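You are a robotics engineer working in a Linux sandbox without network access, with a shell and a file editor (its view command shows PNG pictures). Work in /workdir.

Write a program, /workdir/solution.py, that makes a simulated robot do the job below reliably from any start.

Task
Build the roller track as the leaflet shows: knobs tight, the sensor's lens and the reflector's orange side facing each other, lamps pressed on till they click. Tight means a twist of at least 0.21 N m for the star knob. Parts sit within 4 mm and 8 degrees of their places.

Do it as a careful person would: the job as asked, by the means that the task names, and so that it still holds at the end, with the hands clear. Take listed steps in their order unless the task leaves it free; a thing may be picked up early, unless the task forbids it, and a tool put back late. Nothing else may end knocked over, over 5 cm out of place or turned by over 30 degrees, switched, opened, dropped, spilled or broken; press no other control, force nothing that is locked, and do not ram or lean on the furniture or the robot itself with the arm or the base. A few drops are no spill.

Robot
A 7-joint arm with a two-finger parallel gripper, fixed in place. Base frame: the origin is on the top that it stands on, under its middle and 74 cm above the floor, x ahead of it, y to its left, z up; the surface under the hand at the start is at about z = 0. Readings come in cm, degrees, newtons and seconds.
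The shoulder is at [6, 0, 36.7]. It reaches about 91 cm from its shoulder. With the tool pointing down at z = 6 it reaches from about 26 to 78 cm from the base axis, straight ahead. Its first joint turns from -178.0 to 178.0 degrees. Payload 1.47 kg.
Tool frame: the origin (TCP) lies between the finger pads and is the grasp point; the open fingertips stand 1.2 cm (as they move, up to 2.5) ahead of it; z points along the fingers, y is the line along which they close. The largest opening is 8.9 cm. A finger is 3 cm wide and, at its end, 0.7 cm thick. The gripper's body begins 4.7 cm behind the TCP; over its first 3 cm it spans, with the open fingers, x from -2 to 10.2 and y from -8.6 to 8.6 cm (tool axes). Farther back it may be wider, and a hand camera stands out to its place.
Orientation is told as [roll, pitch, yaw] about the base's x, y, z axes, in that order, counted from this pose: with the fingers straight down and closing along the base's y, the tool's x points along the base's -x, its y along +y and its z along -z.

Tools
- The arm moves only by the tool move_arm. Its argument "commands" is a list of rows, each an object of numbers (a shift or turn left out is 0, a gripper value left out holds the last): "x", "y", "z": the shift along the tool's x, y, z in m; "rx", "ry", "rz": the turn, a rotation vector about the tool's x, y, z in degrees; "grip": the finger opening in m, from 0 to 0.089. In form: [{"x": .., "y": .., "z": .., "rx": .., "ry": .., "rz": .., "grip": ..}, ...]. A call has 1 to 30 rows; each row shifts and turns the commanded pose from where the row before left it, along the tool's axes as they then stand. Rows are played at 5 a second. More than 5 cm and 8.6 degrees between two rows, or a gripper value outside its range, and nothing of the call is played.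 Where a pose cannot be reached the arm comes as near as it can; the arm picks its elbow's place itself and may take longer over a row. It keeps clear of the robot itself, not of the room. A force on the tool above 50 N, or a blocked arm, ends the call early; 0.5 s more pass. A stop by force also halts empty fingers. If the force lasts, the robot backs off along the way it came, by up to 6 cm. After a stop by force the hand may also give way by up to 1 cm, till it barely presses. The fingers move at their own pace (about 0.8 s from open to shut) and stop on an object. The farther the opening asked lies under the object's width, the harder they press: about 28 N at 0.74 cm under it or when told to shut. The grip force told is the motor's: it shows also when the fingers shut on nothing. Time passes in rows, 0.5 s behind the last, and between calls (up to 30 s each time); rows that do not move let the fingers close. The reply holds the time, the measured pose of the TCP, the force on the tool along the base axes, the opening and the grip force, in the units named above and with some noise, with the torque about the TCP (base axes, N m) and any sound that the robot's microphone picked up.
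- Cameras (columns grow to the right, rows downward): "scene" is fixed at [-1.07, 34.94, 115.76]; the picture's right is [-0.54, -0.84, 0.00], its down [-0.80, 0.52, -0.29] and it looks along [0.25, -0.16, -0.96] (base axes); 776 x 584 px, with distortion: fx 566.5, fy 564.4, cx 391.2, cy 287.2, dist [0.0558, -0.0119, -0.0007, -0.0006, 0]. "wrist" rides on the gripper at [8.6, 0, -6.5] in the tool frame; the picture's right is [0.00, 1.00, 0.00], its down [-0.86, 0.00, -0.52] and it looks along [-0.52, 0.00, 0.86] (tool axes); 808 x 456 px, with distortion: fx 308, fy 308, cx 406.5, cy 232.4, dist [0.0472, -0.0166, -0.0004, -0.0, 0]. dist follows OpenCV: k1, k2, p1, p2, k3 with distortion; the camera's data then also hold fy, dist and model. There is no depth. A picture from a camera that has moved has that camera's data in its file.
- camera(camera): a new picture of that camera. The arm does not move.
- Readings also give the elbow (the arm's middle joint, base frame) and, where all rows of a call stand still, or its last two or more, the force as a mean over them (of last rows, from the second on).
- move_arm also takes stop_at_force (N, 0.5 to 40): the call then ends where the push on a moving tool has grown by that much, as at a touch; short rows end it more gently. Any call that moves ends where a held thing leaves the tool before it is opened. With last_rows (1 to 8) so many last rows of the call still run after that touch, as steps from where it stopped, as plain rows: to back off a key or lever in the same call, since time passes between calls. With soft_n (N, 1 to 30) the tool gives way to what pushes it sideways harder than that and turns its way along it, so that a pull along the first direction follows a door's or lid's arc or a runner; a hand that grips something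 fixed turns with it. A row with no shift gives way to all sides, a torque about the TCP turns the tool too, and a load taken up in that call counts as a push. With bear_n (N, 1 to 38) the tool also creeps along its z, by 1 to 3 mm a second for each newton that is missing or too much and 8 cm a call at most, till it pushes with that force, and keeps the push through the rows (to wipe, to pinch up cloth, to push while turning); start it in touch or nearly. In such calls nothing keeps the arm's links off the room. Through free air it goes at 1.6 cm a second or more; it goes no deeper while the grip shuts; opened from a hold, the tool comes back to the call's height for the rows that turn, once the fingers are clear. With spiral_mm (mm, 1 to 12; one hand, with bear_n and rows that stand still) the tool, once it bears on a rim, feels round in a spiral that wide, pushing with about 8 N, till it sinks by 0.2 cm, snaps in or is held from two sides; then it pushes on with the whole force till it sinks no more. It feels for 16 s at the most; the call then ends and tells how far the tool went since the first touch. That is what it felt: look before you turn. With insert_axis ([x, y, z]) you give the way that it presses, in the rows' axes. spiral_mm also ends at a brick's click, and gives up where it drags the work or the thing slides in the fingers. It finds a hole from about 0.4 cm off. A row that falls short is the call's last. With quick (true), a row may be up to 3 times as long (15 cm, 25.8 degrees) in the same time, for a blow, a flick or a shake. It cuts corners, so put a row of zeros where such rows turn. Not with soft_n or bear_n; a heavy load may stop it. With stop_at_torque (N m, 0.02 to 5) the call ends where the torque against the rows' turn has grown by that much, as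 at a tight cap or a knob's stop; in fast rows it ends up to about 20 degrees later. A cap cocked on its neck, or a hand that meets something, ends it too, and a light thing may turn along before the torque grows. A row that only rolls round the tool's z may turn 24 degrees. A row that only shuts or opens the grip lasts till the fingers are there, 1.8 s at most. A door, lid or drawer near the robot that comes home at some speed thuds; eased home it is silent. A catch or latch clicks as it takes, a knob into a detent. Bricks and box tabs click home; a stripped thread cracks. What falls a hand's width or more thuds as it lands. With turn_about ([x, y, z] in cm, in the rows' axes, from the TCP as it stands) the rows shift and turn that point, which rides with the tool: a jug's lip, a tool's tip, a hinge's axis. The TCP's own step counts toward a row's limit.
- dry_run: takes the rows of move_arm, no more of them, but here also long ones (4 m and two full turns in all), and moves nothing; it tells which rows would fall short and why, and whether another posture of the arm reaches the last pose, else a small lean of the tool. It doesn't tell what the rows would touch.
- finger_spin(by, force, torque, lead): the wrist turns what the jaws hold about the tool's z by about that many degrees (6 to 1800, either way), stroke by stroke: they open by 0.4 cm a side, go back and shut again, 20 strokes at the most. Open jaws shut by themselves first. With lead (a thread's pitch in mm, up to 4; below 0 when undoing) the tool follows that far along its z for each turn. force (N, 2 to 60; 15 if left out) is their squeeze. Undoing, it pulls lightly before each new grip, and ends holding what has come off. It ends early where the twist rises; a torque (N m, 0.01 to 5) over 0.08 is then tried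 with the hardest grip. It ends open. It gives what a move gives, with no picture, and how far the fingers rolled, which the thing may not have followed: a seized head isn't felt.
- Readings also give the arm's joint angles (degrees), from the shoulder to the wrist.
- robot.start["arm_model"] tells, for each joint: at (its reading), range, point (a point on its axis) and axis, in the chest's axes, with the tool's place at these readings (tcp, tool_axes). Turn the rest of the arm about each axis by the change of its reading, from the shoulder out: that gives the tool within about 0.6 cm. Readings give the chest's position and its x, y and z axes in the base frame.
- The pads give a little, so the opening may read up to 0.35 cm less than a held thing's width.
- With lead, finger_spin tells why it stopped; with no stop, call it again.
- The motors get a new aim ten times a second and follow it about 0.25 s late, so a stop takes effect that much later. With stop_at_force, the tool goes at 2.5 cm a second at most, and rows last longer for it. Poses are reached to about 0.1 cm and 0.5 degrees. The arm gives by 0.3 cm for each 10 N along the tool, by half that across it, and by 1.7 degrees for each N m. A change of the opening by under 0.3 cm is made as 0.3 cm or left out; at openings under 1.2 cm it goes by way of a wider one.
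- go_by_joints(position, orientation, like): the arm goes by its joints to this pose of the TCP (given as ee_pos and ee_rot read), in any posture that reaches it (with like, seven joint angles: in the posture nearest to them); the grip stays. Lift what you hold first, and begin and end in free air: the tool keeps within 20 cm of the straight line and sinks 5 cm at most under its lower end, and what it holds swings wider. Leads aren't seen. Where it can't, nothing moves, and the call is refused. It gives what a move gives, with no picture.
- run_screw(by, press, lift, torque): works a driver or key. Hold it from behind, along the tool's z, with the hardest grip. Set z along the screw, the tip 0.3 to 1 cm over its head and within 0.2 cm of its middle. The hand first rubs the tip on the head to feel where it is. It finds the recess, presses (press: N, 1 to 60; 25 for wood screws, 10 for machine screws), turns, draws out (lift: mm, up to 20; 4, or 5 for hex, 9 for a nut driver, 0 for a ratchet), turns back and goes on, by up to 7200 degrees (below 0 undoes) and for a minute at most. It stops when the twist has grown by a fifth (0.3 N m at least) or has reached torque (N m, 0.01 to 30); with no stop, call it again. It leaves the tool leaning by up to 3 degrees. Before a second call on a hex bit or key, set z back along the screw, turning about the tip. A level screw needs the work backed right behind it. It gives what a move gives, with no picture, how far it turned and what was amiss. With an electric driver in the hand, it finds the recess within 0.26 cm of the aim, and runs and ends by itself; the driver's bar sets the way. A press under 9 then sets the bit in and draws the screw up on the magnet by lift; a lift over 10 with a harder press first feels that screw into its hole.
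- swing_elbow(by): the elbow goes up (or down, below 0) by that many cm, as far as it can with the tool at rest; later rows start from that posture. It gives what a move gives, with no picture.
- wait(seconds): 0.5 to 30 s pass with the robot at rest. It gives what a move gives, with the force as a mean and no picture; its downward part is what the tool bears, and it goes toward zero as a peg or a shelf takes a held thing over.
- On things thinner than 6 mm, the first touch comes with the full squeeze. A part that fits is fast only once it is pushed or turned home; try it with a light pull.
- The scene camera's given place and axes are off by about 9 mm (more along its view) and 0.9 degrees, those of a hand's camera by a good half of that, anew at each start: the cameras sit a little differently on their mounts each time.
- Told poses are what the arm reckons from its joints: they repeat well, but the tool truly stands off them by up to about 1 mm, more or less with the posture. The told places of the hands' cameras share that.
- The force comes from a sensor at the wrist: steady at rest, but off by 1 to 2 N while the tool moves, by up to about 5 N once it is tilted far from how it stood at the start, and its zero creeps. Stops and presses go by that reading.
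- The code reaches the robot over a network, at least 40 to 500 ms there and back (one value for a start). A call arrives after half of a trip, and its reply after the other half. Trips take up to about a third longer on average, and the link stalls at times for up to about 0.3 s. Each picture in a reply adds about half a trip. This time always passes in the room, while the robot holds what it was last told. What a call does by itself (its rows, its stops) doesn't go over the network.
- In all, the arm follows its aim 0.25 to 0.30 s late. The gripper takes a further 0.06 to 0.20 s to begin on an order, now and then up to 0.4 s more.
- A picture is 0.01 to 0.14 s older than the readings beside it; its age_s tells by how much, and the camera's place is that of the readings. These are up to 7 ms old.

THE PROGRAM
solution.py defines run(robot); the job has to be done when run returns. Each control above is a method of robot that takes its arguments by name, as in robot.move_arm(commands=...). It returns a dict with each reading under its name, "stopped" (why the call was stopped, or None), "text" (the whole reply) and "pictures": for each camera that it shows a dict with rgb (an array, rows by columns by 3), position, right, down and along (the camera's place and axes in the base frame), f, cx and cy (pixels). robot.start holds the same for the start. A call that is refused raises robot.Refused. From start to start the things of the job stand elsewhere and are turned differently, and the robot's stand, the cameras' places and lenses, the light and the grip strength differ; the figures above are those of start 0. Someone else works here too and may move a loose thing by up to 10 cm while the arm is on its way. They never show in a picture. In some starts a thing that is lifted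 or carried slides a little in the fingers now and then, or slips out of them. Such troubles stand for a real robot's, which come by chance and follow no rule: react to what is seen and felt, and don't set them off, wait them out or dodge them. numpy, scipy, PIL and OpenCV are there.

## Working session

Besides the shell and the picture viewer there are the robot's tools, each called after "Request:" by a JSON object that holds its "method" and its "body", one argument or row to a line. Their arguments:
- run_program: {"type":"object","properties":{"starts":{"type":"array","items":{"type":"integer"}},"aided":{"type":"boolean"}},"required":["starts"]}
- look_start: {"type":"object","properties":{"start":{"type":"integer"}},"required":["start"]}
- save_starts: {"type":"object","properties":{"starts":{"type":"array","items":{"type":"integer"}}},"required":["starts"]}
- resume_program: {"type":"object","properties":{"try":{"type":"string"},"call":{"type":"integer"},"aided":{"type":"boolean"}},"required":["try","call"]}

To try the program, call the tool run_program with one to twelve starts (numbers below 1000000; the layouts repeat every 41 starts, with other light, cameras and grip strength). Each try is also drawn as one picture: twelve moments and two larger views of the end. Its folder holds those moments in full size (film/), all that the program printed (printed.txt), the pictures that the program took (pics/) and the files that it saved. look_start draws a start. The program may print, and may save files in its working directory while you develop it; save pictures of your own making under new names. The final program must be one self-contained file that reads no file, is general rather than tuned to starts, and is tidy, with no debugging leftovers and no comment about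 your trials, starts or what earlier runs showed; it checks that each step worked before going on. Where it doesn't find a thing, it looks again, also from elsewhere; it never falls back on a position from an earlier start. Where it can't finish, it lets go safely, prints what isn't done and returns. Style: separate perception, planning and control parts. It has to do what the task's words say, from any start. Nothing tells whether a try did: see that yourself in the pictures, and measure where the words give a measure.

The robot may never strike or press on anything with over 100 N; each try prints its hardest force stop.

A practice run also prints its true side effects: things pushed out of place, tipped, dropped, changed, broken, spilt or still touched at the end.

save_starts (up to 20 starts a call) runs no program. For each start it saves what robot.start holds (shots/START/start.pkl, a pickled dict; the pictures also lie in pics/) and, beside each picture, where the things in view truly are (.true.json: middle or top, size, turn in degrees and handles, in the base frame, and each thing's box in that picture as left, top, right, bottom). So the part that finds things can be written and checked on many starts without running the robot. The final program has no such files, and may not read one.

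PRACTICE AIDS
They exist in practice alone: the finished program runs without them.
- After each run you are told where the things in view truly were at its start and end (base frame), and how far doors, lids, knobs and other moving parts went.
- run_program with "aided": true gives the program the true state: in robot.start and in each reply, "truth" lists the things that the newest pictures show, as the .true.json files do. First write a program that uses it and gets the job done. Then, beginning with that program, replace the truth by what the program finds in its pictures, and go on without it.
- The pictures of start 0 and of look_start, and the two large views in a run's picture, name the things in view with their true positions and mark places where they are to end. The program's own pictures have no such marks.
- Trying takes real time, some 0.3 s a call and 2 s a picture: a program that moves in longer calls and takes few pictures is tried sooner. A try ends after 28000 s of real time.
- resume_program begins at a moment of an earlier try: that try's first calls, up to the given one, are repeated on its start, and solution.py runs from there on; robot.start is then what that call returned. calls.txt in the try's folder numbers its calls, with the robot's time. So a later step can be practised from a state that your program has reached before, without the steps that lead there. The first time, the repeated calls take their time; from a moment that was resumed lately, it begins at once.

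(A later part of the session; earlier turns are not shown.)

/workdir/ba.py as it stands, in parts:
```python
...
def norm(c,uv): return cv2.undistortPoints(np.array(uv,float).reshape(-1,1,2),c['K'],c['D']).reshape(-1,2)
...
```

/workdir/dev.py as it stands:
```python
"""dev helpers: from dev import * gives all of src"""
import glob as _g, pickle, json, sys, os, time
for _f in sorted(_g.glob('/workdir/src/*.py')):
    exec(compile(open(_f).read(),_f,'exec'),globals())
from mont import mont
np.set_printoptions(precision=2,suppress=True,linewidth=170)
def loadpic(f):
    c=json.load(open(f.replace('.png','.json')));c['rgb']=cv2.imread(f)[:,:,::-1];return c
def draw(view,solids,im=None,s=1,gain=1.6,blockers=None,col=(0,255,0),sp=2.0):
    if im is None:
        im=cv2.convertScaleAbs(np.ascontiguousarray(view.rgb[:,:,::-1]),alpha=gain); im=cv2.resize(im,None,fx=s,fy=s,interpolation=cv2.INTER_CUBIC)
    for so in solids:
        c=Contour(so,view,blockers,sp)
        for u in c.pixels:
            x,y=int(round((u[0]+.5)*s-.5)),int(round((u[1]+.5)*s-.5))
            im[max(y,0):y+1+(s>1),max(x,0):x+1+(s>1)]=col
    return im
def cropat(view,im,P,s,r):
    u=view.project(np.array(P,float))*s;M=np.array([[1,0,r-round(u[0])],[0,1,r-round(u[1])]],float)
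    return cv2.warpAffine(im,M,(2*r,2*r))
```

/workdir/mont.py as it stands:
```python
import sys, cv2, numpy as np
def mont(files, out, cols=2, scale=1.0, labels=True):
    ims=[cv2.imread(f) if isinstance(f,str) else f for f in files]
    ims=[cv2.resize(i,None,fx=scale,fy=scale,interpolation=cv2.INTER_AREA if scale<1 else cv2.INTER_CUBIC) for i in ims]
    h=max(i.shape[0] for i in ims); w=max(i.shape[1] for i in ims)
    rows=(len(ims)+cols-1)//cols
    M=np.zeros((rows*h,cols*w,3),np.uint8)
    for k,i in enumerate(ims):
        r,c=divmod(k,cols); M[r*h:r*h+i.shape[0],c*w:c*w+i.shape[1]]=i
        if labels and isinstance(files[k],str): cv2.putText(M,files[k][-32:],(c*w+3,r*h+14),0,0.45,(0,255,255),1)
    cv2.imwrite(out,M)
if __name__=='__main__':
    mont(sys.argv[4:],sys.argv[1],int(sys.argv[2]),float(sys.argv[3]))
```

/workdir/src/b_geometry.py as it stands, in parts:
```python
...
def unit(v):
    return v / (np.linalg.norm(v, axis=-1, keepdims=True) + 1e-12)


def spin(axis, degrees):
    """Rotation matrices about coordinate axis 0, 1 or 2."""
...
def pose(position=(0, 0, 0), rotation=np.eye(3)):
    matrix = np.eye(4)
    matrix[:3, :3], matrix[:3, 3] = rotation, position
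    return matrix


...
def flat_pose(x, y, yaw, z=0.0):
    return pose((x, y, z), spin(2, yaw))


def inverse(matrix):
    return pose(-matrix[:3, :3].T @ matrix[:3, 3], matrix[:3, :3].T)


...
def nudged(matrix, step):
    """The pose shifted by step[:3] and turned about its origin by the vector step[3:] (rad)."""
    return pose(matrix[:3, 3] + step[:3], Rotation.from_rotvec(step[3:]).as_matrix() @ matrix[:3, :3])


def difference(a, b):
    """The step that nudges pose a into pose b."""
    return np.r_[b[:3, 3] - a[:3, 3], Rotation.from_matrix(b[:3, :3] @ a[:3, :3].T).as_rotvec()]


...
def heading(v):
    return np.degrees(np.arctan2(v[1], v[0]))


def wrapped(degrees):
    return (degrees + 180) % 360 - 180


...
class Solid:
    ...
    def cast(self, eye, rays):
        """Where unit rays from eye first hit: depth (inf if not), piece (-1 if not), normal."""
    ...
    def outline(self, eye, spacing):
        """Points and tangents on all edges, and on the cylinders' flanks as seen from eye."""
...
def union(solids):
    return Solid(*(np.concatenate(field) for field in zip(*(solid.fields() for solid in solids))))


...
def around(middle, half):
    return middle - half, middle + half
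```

View /workdir/v/a.png

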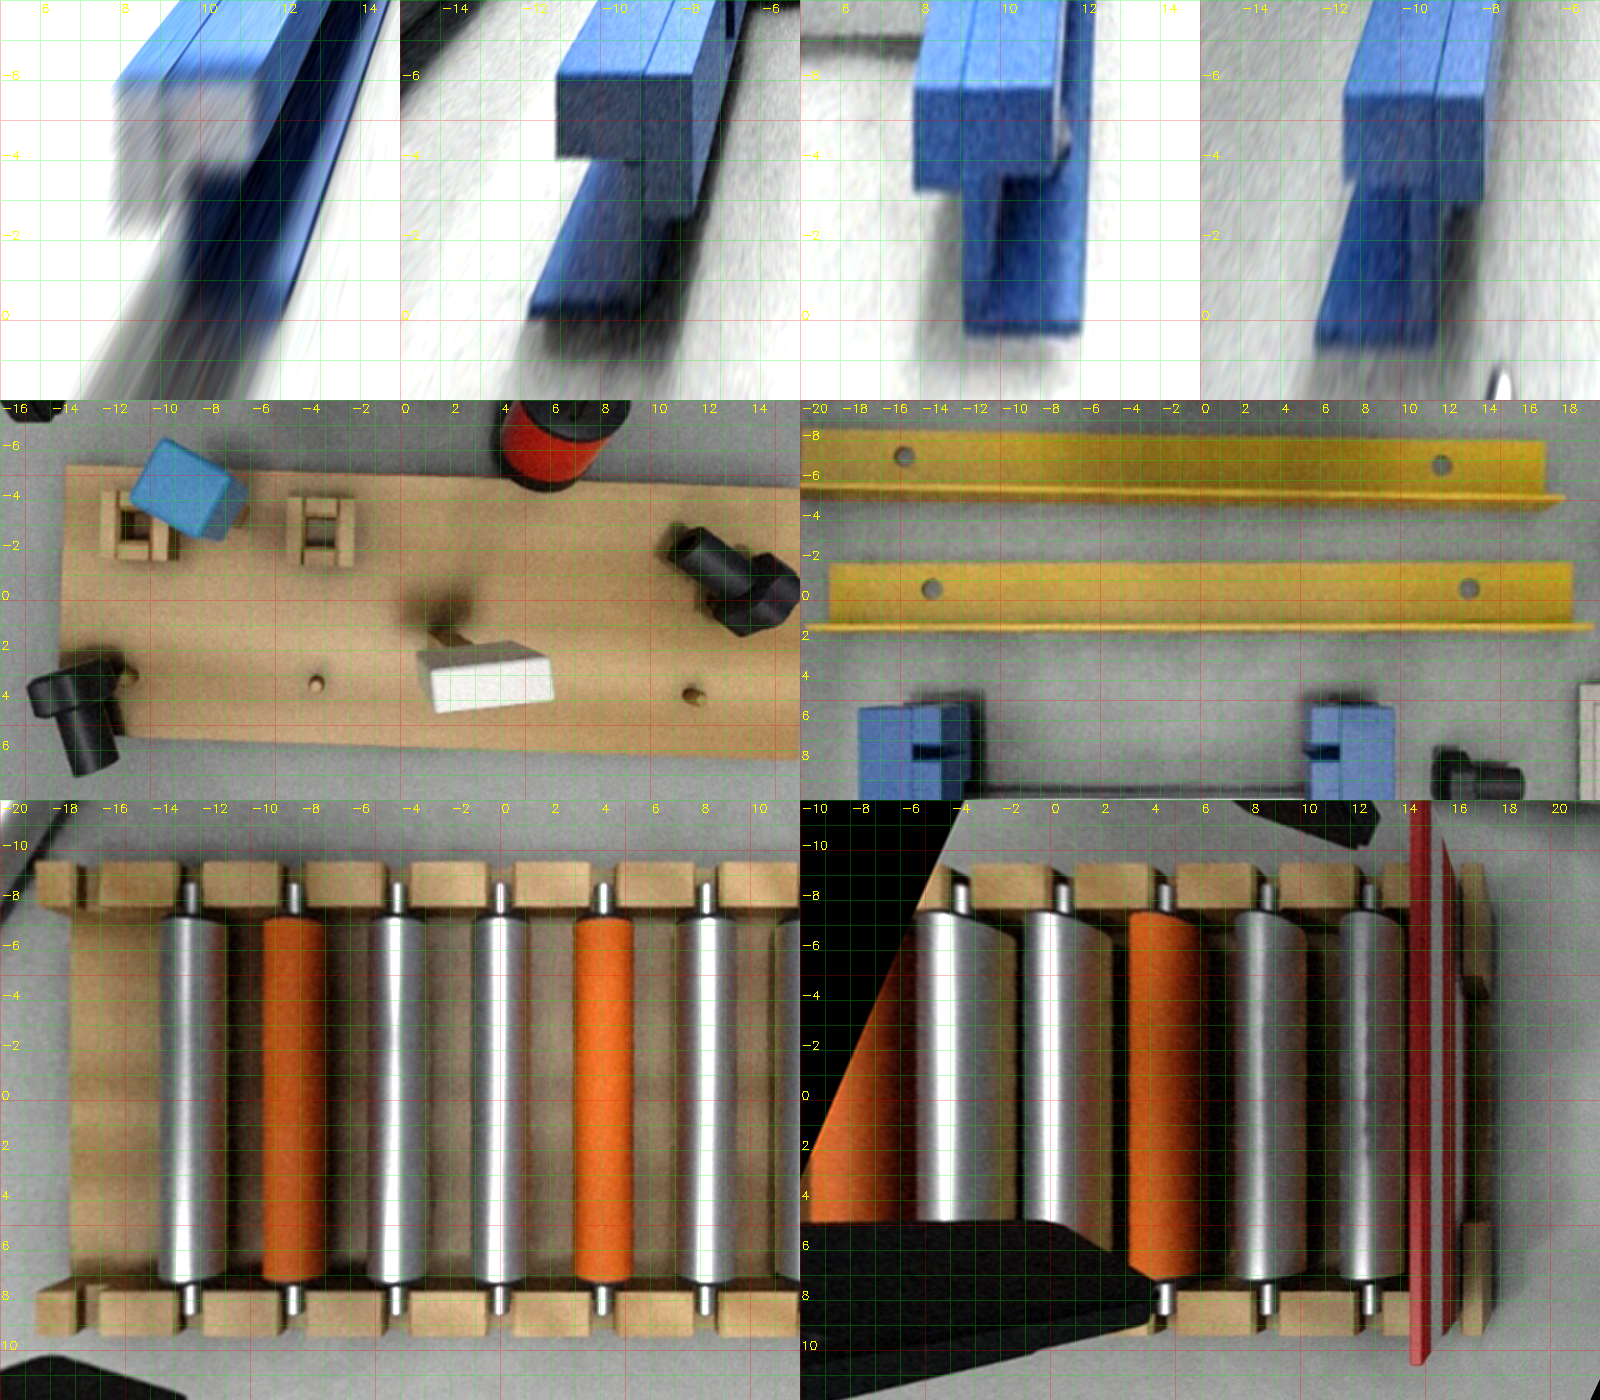

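```bash
cd /workdir; cat > src/c_shapes.py <<'E'


# ======================================================================================
# The shapes of the kit, its holders and the hand
# ======================================================================================

BLUE, CYAN, YELLOW, ORANGE, RED, GREEN, WOOD, BLACK, WHITE, METAL, PLAIN = range(11)

# The frame's x points to the lamp's side, its y from the end stop to the first roller.
FRAME_TOP = 6.0
ROLLER_SLOTS = 17.85 - 4.6 * np.arange(8)
STOP_SLOT = -18.55
STUDS = [(x, y) for x in (10.0, -10.0) for y in (15.25, -11.75)]
STUD_TOP = 7.1
SOCKET_X, SOCKET_Y = 12.55, -3.9
POST, POST_SEAT = (13.8, 5.9), 10.6
RAIL_PLATE = 0.3
RACK_SLOTS = 4.18 * np.arange(8) - 16.0
RACK_STOP, RACK_FLOOR, RACK_AXLE = 16.7, 0.8, 2.4
BOARD_TOP = 1.2
LAMP_HEIGHT = 3.4


def socket_shape(x, y, zs, paint):
    walls = []
    for side in (-1, 1):
        walls.append(box((x + side * 0.58, x + side * 1.25), around(y, 1.25), zs, paint))
        walls.append(box(around(x, 0.58), (y + side * 0.58, y + side * 1.25), zs, paint))
    return union(walls)


def frame_shape():
    pieces = []
    cuts = [-20.45, *around(STOP_SLOT, 0.28)]
    cuts += [edge for slot in ROLLER_SLOTS[::-1] for edge in around(slot, 0.6)] + [20.45]
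    length = around(0, 20.45)
    for side in (-1, 1):
        strip = (7.8 * side, 9.0 * side)
        pieces += [box(strip, cuts[i:i + 2], (4.8, FRAME_TOP), BLUE) for i in range(0, len(cuts), 2)]
        pieces += [box(strip, (cuts[2], 20.45), (3.5, 4.8), BLUE), box(strip, cuts[:2], (3.0, 4.8), BLUE),
                   box(strip, (cuts[2], -17.0), (3.0, 3.5), BLUE), box(strip, (-20.45, -17.0), (2.5, 3.0), BLUE),
                   box((9.0 * side, 11.3 * side), length, (4.0, FRAME_TOP), BLUE),
                   box((9.0 * side, 9.8 * side), length, (0.3, 4.0), BLUE),
                   box((9.0 * side, 12.0 * side), length, (0.0, 0.3), BLUE),
                   socket_shape(SOCKET_X * side, SOCKET_Y, (3.2, FRAME_TOP), BLUE)]
    pieces += [box((-9.0, 9.0), around(y, 1.0), (0.0, 2.0), METAL) for y in (-15.5, 0.0, 15.5)]
    pieces += [rod(0.3, (FRAME_TOP, STUD_TOP), METAL, stud) for stud in STUDS]
    pieces += [box((11.3, 15.6), around(POST[1], 2.0), (5.0, FRAME_TOP), BLUE),
               rod(0.7, (FRAME_TOP, 9.4), BLACK, POST), rod(1.8, (9.4, POST_SEAT), BLACK, POST),
               rod(0.85, (POST_SEAT, POST_SEAT + 0.8), BLACK, POST)]
    return union(pieces)


def rack_shape():
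    cuts = [-18.0] + [edge for slot in RACK_SLOTS for edge in around(slot, 0.55)] + [RACK_STOP - 0.4]
    pieces = [box((-18.0, 18.1), (-9.45, 9.45), (0, RACK_FLOOR), WOOD)]
    for side in (-1, 1):
        wall = (7.65 * side, 9.45 * side)
        pieces += [box(cuts[i:i + 2], wall, (2.1, 3.0), WOOD) for i in range(0, len(cuts), 2)]
        pieces += [box((cuts[0], cuts[-1]), wall, (RACK_FLOOR, 2.1), WOOD),
                   box((15.3, cuts[-1]), (4.9 * side, 7.65 * side), (RACK_FLOOR, 3.0), WOOD),
                   box((17.1, 18.1), (4.9 * side, 9.45 * side), (RACK_FLOOR, 3.0), WOOD)]
    return union(pieces)


def board_shape():
    pieces = [box((-15.0, 15.0), (-5.45, 5.45), (0, BOARD_TOP), WOOD)]
    pieces += [rod(0.25, (BOARD_TOP, 2.0), WOOD, (x, 3.0)) for x in (-12.2, -4.7, 2.8, 10.3)]
    pieces += [socket_shape(x, -3.0, (BOARD_TOP, 3.2), WOOD) for x in (-12.0, -4.8)]
    return union(pieces)


def roller_shape(paint):
    return union([rod(1.25, (-7.15, 7.15), paint), rod(0.3, (-8.8, 8.8), METAL),
                  rod(1.22, (7.15, 7.3), BLACK), rod(1.22, (-7.3, -7.15), BLACK)])


def stop_shape():
    return union([box((-0.2, 0.2), (-8.8, 8.8), (z, z + 1.4), WHITE if i % 2 else RED)
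                  for i, z in enumerate(1.4 * np.arange(5) - 3.5)])


def rail_shape():
    """The origin lies on the underside, midway between the holes; the wall is on the +x side."""
    return (box((-1.25, 1.95), (-18.7, 18.7), (0, RAIL_PLATE), YELLOW)
            + box((1.95, 2.25), (-18.7, 18.7), (0, 2.4), YELLOW))


def hand_tip(opening):
    """How far the fingertips stand ahead of the TCP."""
    return np.sqrt(5.5 ** 2 - (opening / 2 - 0.9) ** 2) - 3.0


def finger_shapes(opening, grow=0.0):
    tip, pieces = hand_tip(opening), []
    for side in (-1, 1):
        def across(near, far):
            return side * (opening / 2 + near - grow), side * (opening / 2 + far + grow)
        pieces += [box(around(0, 1.55 + grow), across(0, 0.65), (tip - 4.0, tip + grow), BLACK),
                   box(around(0, 0.95 + grow), across(0.65, 1.2), (tip - 4.0, tip - 0.85 + grow), BLACK),
                   box(around(0, 1.4 + grow), across(0.2, 1.7), (tip - 7.0, tip - 4.0 + grow), BLACK),
                   box(around(0, 1.1 + grow), across(1.7, 4.5), (tip - 8.5, tip - 5.0 + grow), BLACK)]
    return union(pieces)


FRAME, RACK, BOARD = frame_shape(), rack_shape(), board_shape()
PEDESTAL = box((-20.0, 15.0), (-15.0, 20.0), (7.0, 10.0), PLAIN)
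LEAFLET = box((-0.1, 0.1), (-21.0, 21.0), (0.0, 30.0), PLAIN)

SHAPES = {
    'steel roller': roller_shape(METAL),
    'brake roller': roller_shape(ORANGE),
    'end stop': stop_shape(),
    'guide rail': rail_shape(),
    'star knob': rod(0.8, (0, 2.6), BLACK) + rod(1.55, (2.6, 3.9), BLACK),
    'sensor': union([box(around(0, 0.45), around(0, 0.45), (0, 5.0), METAL),
                     box(around(0, 1.1), around(0, 1.0), (5.0, 8.0), CYAN),
                     rod(0.6, (1.1, 1.25), RED).at(pose((0, 0, 6.8), spin(1, 90)))]),
    'reflector': union([box(around(0, 0.45), around(0, 0.45), (0, 5.0), METAL),
                        box(around(0, 0.55), around(0, 1.6), (5.0, 8.0), WHITE),
                        box((0.55, 0.6), around(0, 1.45), (5.15, 7.85), ORANGE)]),
    'green lamp': union([rod(1.8, (0, 0.8), BLACK), rod(1.8, (0.8, LAMP_HEIGHT), GREEN),
                         rod(0.85, (LAMP_HEIGHT, LAMP_HEIGHT + 0.8), BLACK)]),
    'red lamp': union([rod(1.8, (0, 0.8), BLACK), rod(1.8, (0.8, LAMP_HEIGHT), RED),
                       rod(1.8, (LAMP_HEIGHT, LAMP_HEIGHT + 0.2), BLACK)]),
}
E
cat > src/d_vision.py <<'E'


# ======================================================================================
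# Perception: pictures, colours and the fitting of shapes to edges
# ======================================================================================

# Paint: hue (degrees), its tolerance, least and greatest saturation.
COLOURS = {BLUE: (221, 16, 0.30, 2), CYAN: (202, 10, 0.40, 2), YELLOW: (45, 9, 0.56, 2),
           ORANGE: (22, 9, 0.66, 2), RED: (1, 12, 0.48, 2), GREEN: (133, 22, 0.48, 2), WOOD: (32, 9, 0.26, 0.66)}


def ramp(value, zero, one):
    return np.clip((value - zero) / (one - zero), 0, 1)


def sample(image, pixels):
    """Values of an image at pixel positions given in an array of any shape."""
    flat = pixels.reshape(-1, 2).astype(np.float32)
    rows = -(-len(flat) // 1024)
    grid = np.resize(flat, (rows, 1024, 2))
    values = cv2.remap(image, grid, None, cv2.INTER_LINEAR, borderMode=cv2.BORDER_REPLICATE)
    return values.reshape(rows * 1024, -1)[:len(flat)].reshape(pixels.shape[:-1] + image.shape[2:])


class Camera:
    """What is learnt about a camera: how it truly sits, and how the grey table looks in it."""

    def __init__(self):
        self.mount = np.eye(4)
        self.grey = None
        self.calibrated = False

    def balance(self, pictures):
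        pixels = np.concatenate([cv2.blur(rgb, (5, 5))[::4, ::4].reshape(-1, 3) for rgb in pictures]) + 1.0
        pixels = pixels[pixels.mean(1) > 0.6 * np.median(pixels)]
        tint = np.log(pixels / pixels.mean(1, keepdims=True))
        centre = np.zeros(3)
        for reach in (0.25, 0.12, 0.06, 0.04):
            close = np.linalg.norm(tint - centre, axis=1) < reach
            centre = np.median(tint[close], axis=0)
        self.grey = np.median(pixels[close], axis=0)


class View:
    """One picture, with the pose that it was taken from."""

    def __init__(self, picture, camera, tool=None, opening=None):
        self.rgb, self.camera, self.tool, self.opening = np.ascontiguousarray(picture['rgb']), camera, tool, opening
        axes = Rotation.from_matrix(np.array([picture['right'], picture['down'], picture['along']]).T)
        self.told = pose(picture['position'], axes.as_matrix())
        self.slack = np.zeros(6)
        self.focal = np.array([picture['f'], picture.get('fy', picture['f'])])
        self.middle = np.array([picture['cx'], picture['cy']])
        self.bend = np.array(picture.get('dist', np.zeros(5)), float)
        self.size = np.array(self.rgb.shape[1::-1])
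        self.maps = {}
        self.update()

    def update(self):
        self.pose = nudged(self.told @ self.camera.mount, self.slack)
        self.eye = self.pose[:3, 3]

    def project(self, points):
        local = (points - self.eye) @ self.pose[:3, :3]
        depth = np.maximum(local[..., 2], 1e-3)
        x, y = local[..., 0] / depth, local[..., 1] / depth
        square = np.minimum(x * x + y * y, 2.8)
        k1, k2, p1, p2, k3 = self.bend
        scale = 1 + square * (k1 + square * (k2 + square * k3))
        skew = np.where(square < 2.8, 1.0, 0.0)
        return self.middle + self.focal * np.stack([x * scale + skew * (2 * p1 * x * y + p2 * (square + 2 * x * x)),
                                                    y * scale + skew * (2 * p2 * x * y + p1 * (square + 2 * y * y))], -1)

    def rays(self, pixels):
        matrix = np.array([[self.focal[0], 0, self.middle[0]], [0, self.focal[1], self.middle[1]], [0, 0, 1]])
        flat = cv2.undistortPoints(np.array(pixels, float).reshape(-1, 1, 2), matrix, self.bend).reshape(-1, 2)
        return unit(np.c_[flat, np.ones(len(flat))]) @ self.pose[:3, :3].T

    def shows(self, pixels, border=3):
        """Whether pixels lie in the picture; before calibration, the fingers' corner is left out."""
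        inside = ((pixels > border) & (pixels < self.size - 1 - border)).all(-1)
        if self.tool is not None and not self.camera.calibrated:
            inside &= (pixels[..., 1] < 0.55 * self.size[1]) | (np.abs(pixels[..., 0] / self.size[0] - 0.5) < 0.07)
        return inside

    def fingers(self, grow=0.12):
        if self.tool is None or not self.camera.calibrated:
            return FRAME[:0]
        return finger_shapes(self.opening, grow).at(nudged(self.tool, np.r_[self.slack[:3], 0, 0, 0]))

    def image(self):
        """The picture, slightly smoothed, in units of the table's grey."""
        if 'image' not in self.maps:
            self.maps['image'] = cv2.GaussianBlur((self.rgb / self.camera.grey).astype(np.float32), (0, 0), 0.7)
        return self.maps['image']

    def likeness(self, paint):
        """For each pixel, how well its colour goes with a paint, from 0 to 1."""
        if 'hsv' not in self.maps:
            self.maps['hsv'] = cv2.cvtColor(self.image(), cv2.COLOR_RGB2HSV)
        if paint not in self.maps:
            hue, saturation, value = cv2.split(self.maps['hsv'])
            saturation = saturation * value / (value + 0.04)
            if paint in COLOURS:
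                middle, spread, low, high = COLOURS[paint]
                like = (ramp(np.abs(wrapped(hue - middle)), spread + 3, spread - 3)
                        * ramp(saturation, low - 0.07, low + 0.07) * ramp(saturation, high + 0.07, high - 0.07)
                        * ramp(value, 0.08, 0.18))
            elif paint == BLACK:
                like = ramp(value, 0.62, 0.38) * ramp(saturation * value, 0.17, 0.09)
            elif paint == WHITE:
                like = ramp(saturation, 0.36, 0.2) * ramp(value, 0.3, 0.5)
            else:
                like = np.ones_like(value)
            self.maps[paint] = like.astype(np.float32)
        return self.maps[paint]

    def forget(self):
        self.maps = {}


class Contour:
    """The edges of a solid that a view should show, and where the picture has them."""

    def __init__(self, solid, view, others=None, gap=4.0, fingers=None):
        self.view = view
        scale = np.linalg.norm(solid.centre - view.eye, axis=1).mean() / view.focal[0]
        points, tangents = solid.outline(view.eye, gap * scale)
        keep = view.shows(view.project(points))
        points, tangents = points[keep], tangents[keep]
        rays = unit(points - view.eye)
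        depth = np.linalg.norm(points - view.eye, axis=1)
        across = np.cross(rays, tangents)
        fingers = view.fingers() if fingers is None else fingers
        scene = union([solid, fingers] + ([] if others is None else [others]))
        keep = (solid.cast(view.eye, rays)[0] > depth - 0.06) & (np.linalg.norm(across, axis=1) > 0.25)
        keep &= scene[len(solid):].cast(view.eye, rays)[0] > depth - 0.5
        points, tangents, rays, depth, across = (a[keep] for a in (points, tangents, rays, depth, unit(across)))
        sides = []
        for sign in (-1, 1):
            beside = unit(rays + sign * across * 1.6 / view.focal[0])
            far, piece, normal = scene.cast(view.eye, beside)
            hit = view.eye + beside * np.minimum(far, 1e3)[:, None]
            sides.append((piece, normal, hit, np.where(piece < 0, PLAIN, scene.paint[piece])))
        (piece_a, normal_a, hit_a, paint_a), (piece_b, normal_b, hit_b, paint_b) = sides
        own = np.stack([(piece >= 0) & (piece < len(solid)) for piece in (piece_a, piece_b)], 1)
        on_finger = np.stack([(piece >= len(solid)) & (piece < len(solid) + len(fingers))
                              for piece in (piece_a, piece_b)], 1).any(1)
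        crease = ((normal_a * normal_b).sum(1) < 0.8) | (np.abs(((hit_a - hit_b) * normal_a).sum(1)) > 0.25)
        border = (paint_a != paint_b) | ~own.all(1)
        keep = own.any(1) & (border | crease) & ~(on_finger & (paint_a == paint_b))
        self.points, self.border, self.own = points[keep], border[keep], own[keep]
        self.paints = np.stack([paint_a, paint_b], 1)[keep]
        self.pixels = view.project(self.points)
        self.along = unit(view.project(self.points + 0.01 * tangents[keep]) - self.pixels)
        self.normal = self.along[:, ::-1] * (1, -1)
        toward = view.project(self.points + 0.01 * across[keep]) - self.pixels
        self.normal *= np.sign((self.normal * toward).sum(1))[:, None]
        self.slope = np.stack([((view.project(self.points + 0.01 * axis) - self.pixels) * self.normal).sum(1) * 100
                               for axis in np.eye(3)], 1)

    def search(self, reach):
        """Offsets (pixels, along the normals) of the best edges within reach, and their quality."""
        if not len(self.points):
            return np.zeros(0), np.zeros(0)
        steps = np.arange(-np.ceil(reach) - 3, np.ceil(reach) + 4)
        line = self.pixels[:, None] + steps[:, None] * self.normal[:, None]
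        colour = np.mean([sample(self.view.image(), line + aside * self.along[:, None])
                          for aside in (-1.5, 0, 1.5)], 0)
        change = colour[:, 2:] - colour[:, :-2]
        light = change.mean(2, keepdims=True)
        size = np.sqrt(light[..., 0] ** 2 + 1.5 * ((change - light) ** 2).sum(2))
        before, here, after = size[:, 1:-3], size[:, 2:-2], size[:, 3:-1]
        strength = here / (colour[:, 3:-3].mean(2) + 0.15)
        quality = np.where((here >= before) & (here > after), ramp(strength, 0.04, 0.2) + 0.3 * np.minimum(strength, 1), 0)
        for paint in np.unique(self.paints):
            if paint < METAL:
                rows = (self.paints == paint).any(1)
                like = sample(self.view.likeness(paint), line[rows])
                for side, seen in enumerate((like[:, 1:-5], like[:, 5:-1])):
                    expected = (self.paints[rows, side] == paint)[:, None]
                    mine = self.own[rows, side][:, None]
                    quality[rows] *= np.where(expected, np.where(mine, 0.1 + 0.9 * seen, 0.6 + 0.4 * seen),
                                              1 - (0.4 if paint in (BLACK, WHITE) else 0.75) * seen)
        best = (quality * np.exp(-(steps[3:-3] / reach) ** 2)).argmax(1)
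        pick = np.arange(len(best)), best
        fine = 0.5 * (before[pick] - after[pick]) / (before[pick] - 2 * here[pick] + after[pick] - 1e-6)
        return steps[3:-3][best] + np.clip(fine, -0.5, 0.5), np.minimum(quality[pick], 1)

    def rows(self, origin):
        """How the edges move along their normals when the solid is nudged about origin."""
        return np.c_[self.slope, np.cross(self.points - origin, self.slope)]


def robust_step(rows, offsets, weights, scale, stiffness, pull):
    """The step that best explains the offsets, held to pull by the stiffness matrix."""
    step = np.zeros(rows.shape[1])
    for widen in (2.0, 1.3, 1.0, 1.0):
        weight = weights / (1 + ((offsets - rows @ step) / (scale * widen)) ** 2) ** 2 / (4 * scale) ** 2
        normal = rows.T @ (rows * weight[:, None]) + stiffness
        step = np.linalg.solve(normal, rows.T @ (weight * offsets) + stiffness @ pull)
    return step, normal


def stiffness_of(shift, turn, axes=np.eye(3)):
    """Stiffness that lets a pose stray by about shift (cm) and turn (degrees) along the axes."""
    matrix = np.zeros((6, 6))
    matrix[:3, :3] = axes / (np.ones(3) * shift) ** 2 @ axes.T
    matrix[3:, 3:] = axes / np.radians(np.ones(3) * turn) ** 2 @ axes.T
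    return matrix


def fit(shape, start, views, others, stiffness, reaches=(10, 6, 4, 2.5, 2), gap=4.0, pivot=None, anchor=None):
    """Moves a shape from start onto its edges; gives the pose and the share of its border found."""
    middle = pose(shape.centre.mean(0) if pivot is None else pivot)
    here, anchor = start @ middle, (start if anchor is None else anchor) @ middle
    shape = shape.at(inverse(middle))
    found = 0.0
    for reach in reaches:
        contours = [Contour(shape.at(here), view, others, gap) for view in views]
        rows = np.concatenate([contour.rows(here[:3, 3]) for contour in contours])
        if len(rows) < 8:
            return start, 0.0
        border = np.concatenate([contour.border for contour in contours])
        offsets, quality = map(np.concatenate, zip(*(contour.search(reach) for contour in contours)))
        step, _ = robust_step(rows, offsets, quality * np.where(border, 1, 0.4), max(0.6, reach / 3), stiffness,
                              difference(here, anchor))
        here = nudged(here, step)
        found = (border * ramp(quality, 0.05, 0.4) * ramp(np.abs(offsets - rows @ step), 1.8, 0.8)).sum() / (border.sum() + 4)
    return here @ inverse(middle), found


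def calibrate(frame, views, camera, reaches=(22, 16, 11, 8, 5, 4, 3, 2, 2)):
    """Finds the frame's pose and the camera's true seat together, from views of the frame."""
    count = len(views)
    stiffness = np.zeros((12 + 6 * count,) * 2)
    stiffness[:6, :6] = stiffness_of((5, 5, 0.05), (0.03, 0.03, 10))
    stiffness[6:12, 6:12] = stiffness_of(0.6, 1.0)
    for reach in reaches:
        rows, offsets, weights = [], [], []
        for i, view in enumerate(views):
            contour = Contour(FRAME.at(frame), view, gap=5.0)
            offset, quality = contour.search(reach)
            block = np.zeros((len(offset), len(stiffness)))
            own = -contour.rows(view.eye)
            block[:, :6] = contour.rows(frame[:3, 3])
            block[:, 6:12] = np.c_[own[:, :3] @ view.told[:3, :3], own[:, 3:] @ view.told[:3, :3]]
            block[:, 12 + 6 * i:18 + 6 * i] = own
            stiffness[12 + 6 * i:18 + 6 * i, 12 + 6 * i:18 + 6 * i] = stiffness_of(0.05, 0.06)
            rows.append(block)
            offsets.append(offset)
            weights.append(quality * np.where(contour.border, 1, 0.3 if reach < 6 else 0))
        rows, offsets, weights = map(np.concatenate, (rows, offsets, weights))
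        level = flat_pose(*frame[:2, 3], heading(frame[:3, 0]))
        pull = np.concatenate([difference(frame, level), difference(camera.mount, np.eye(4))]
                              + [-view.slack for view in views])
        step, _ = robust_step(rows, offsets, weights, max(0.5, reach / 3), stiffness, pull)
        frame, camera.mount = nudged(frame, step[:6]), nudged(camera.mount, step[6:12])
        camera.calibrated = camera.calibrated or reach < 5
        for i, view in enumerate(views):
            view.slack = view.slack + step[12 + 6 * i:18 + 6 * i]
            view.update()
    return frame, (weights * (np.abs(offsets - rows @ step) < 1)).sum() / (weights.sum() + 1e-6)
E
cat > m1.py <<'E'
from dev import *
import glob
cam=Camera()
def toolof(pic):
    # told tool pose from told camera pose
    R=np.array([pic['right'],pic['down'],pic['along']]).T
    C=pose((8.6,0,-6.5),np.array([[0,1,0],[-0.8554,0,-0.518],[-0.518,0,0.8554]]).T)
    return pose(pic['position'],Rotation.from_matrix(R).as_matrix())@inverse(C)
def V(r,n):
    p=loadpic(f'runs/{r:03d}_start0/pics/{n:03d}_wrist.png');return View(p,cam,toolof(p),8.88)
FV=[V(5,n) for n in (4,6,9,11,13,15,18,22,25,27,30)]+[V(6,n) for n in (11,13,16,18,21,23,25,28,64)]
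cam.balance([v.rgb for v in FV])
t=time.time()
frame,q=calibrate(flat_pose(33,13,2),FV,cam)
print(cam.grey,frame[:3,3],heading(frame[:3,0]),q,cam.mount[:3,3],np.degrees(difference(np.eye(4),cam.mount)[3:]),time.time()-t)
E
python3 - <<'E'
from m1 import *
for v in FV: print(v.slack[:3]*10,np.degrees(v.slack[3:]))
mont([draw(FV[i],[FRAME.at(frame)],s=2,gain=2)[:800] for i in (8,17)],'v/a.png',1)
E
```

```text
[98. 99. 98.] [32.53 13.81  0.02] -0.011203468108321247 0.6985604122768978 [ 0.49 -0.13  0.22] [-0.21 -0.49  0.86] 3.6199073791503906
[-0.3   0.17 -0.09] [0.02 0.02 0.02]
[-0.2   0.15 -0.01] [0.01 0.02 0.01]
[-0.46 -0.   -0.21] [ 0.    0.02 -0.  ]
[-0.01 -0.04  0.22] [-0.    0.    0.01]
[0.71 0.07 0.12] [ 0.   -0.03 -0.01]
[ 0.98  0.27 -0.17] [ 0.01 -0.05 -0.03]
[-0.02  0.3  -0.13] [0.02 0.   0.02]
[-0.51  0.02  0.02] [0.01 0.03 0.01]
[0.5  0.02 0.53] [ 0.04  0.   -0.01]
[0.28 0.28 0.01] [ 0.03 -0.02  0.  ]
[-0.61  0.16 -0.07] [0.01 0.06 0.01]
[-0.42 -0.17  0.11] [-0.02  0.05 -0.02]
[ 0.3 -0.1  0. ] [-0.01 -0.   -0.02]
[ 0.85 -0.63 -0.27] [-0.04 -0.05  0.01]
[ 0.09 -0.04 -0.04] [-0.01 -0.   -0.02]
[-0.09 -0.13  0.12] [-0.01  0.03 -0.  ]
[-0.61  0.07 -0.36] [ 0.03  0.04 -0.03]
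[-0.21 -0.16 -0.03] [-0.    0.01 -0.01]
[-0.34 -0.1   0.21] [-0.    0.03  0.01]
[ 0.06 -0.14 -0.13] [-0.01 -0.01 -0.  ]
```

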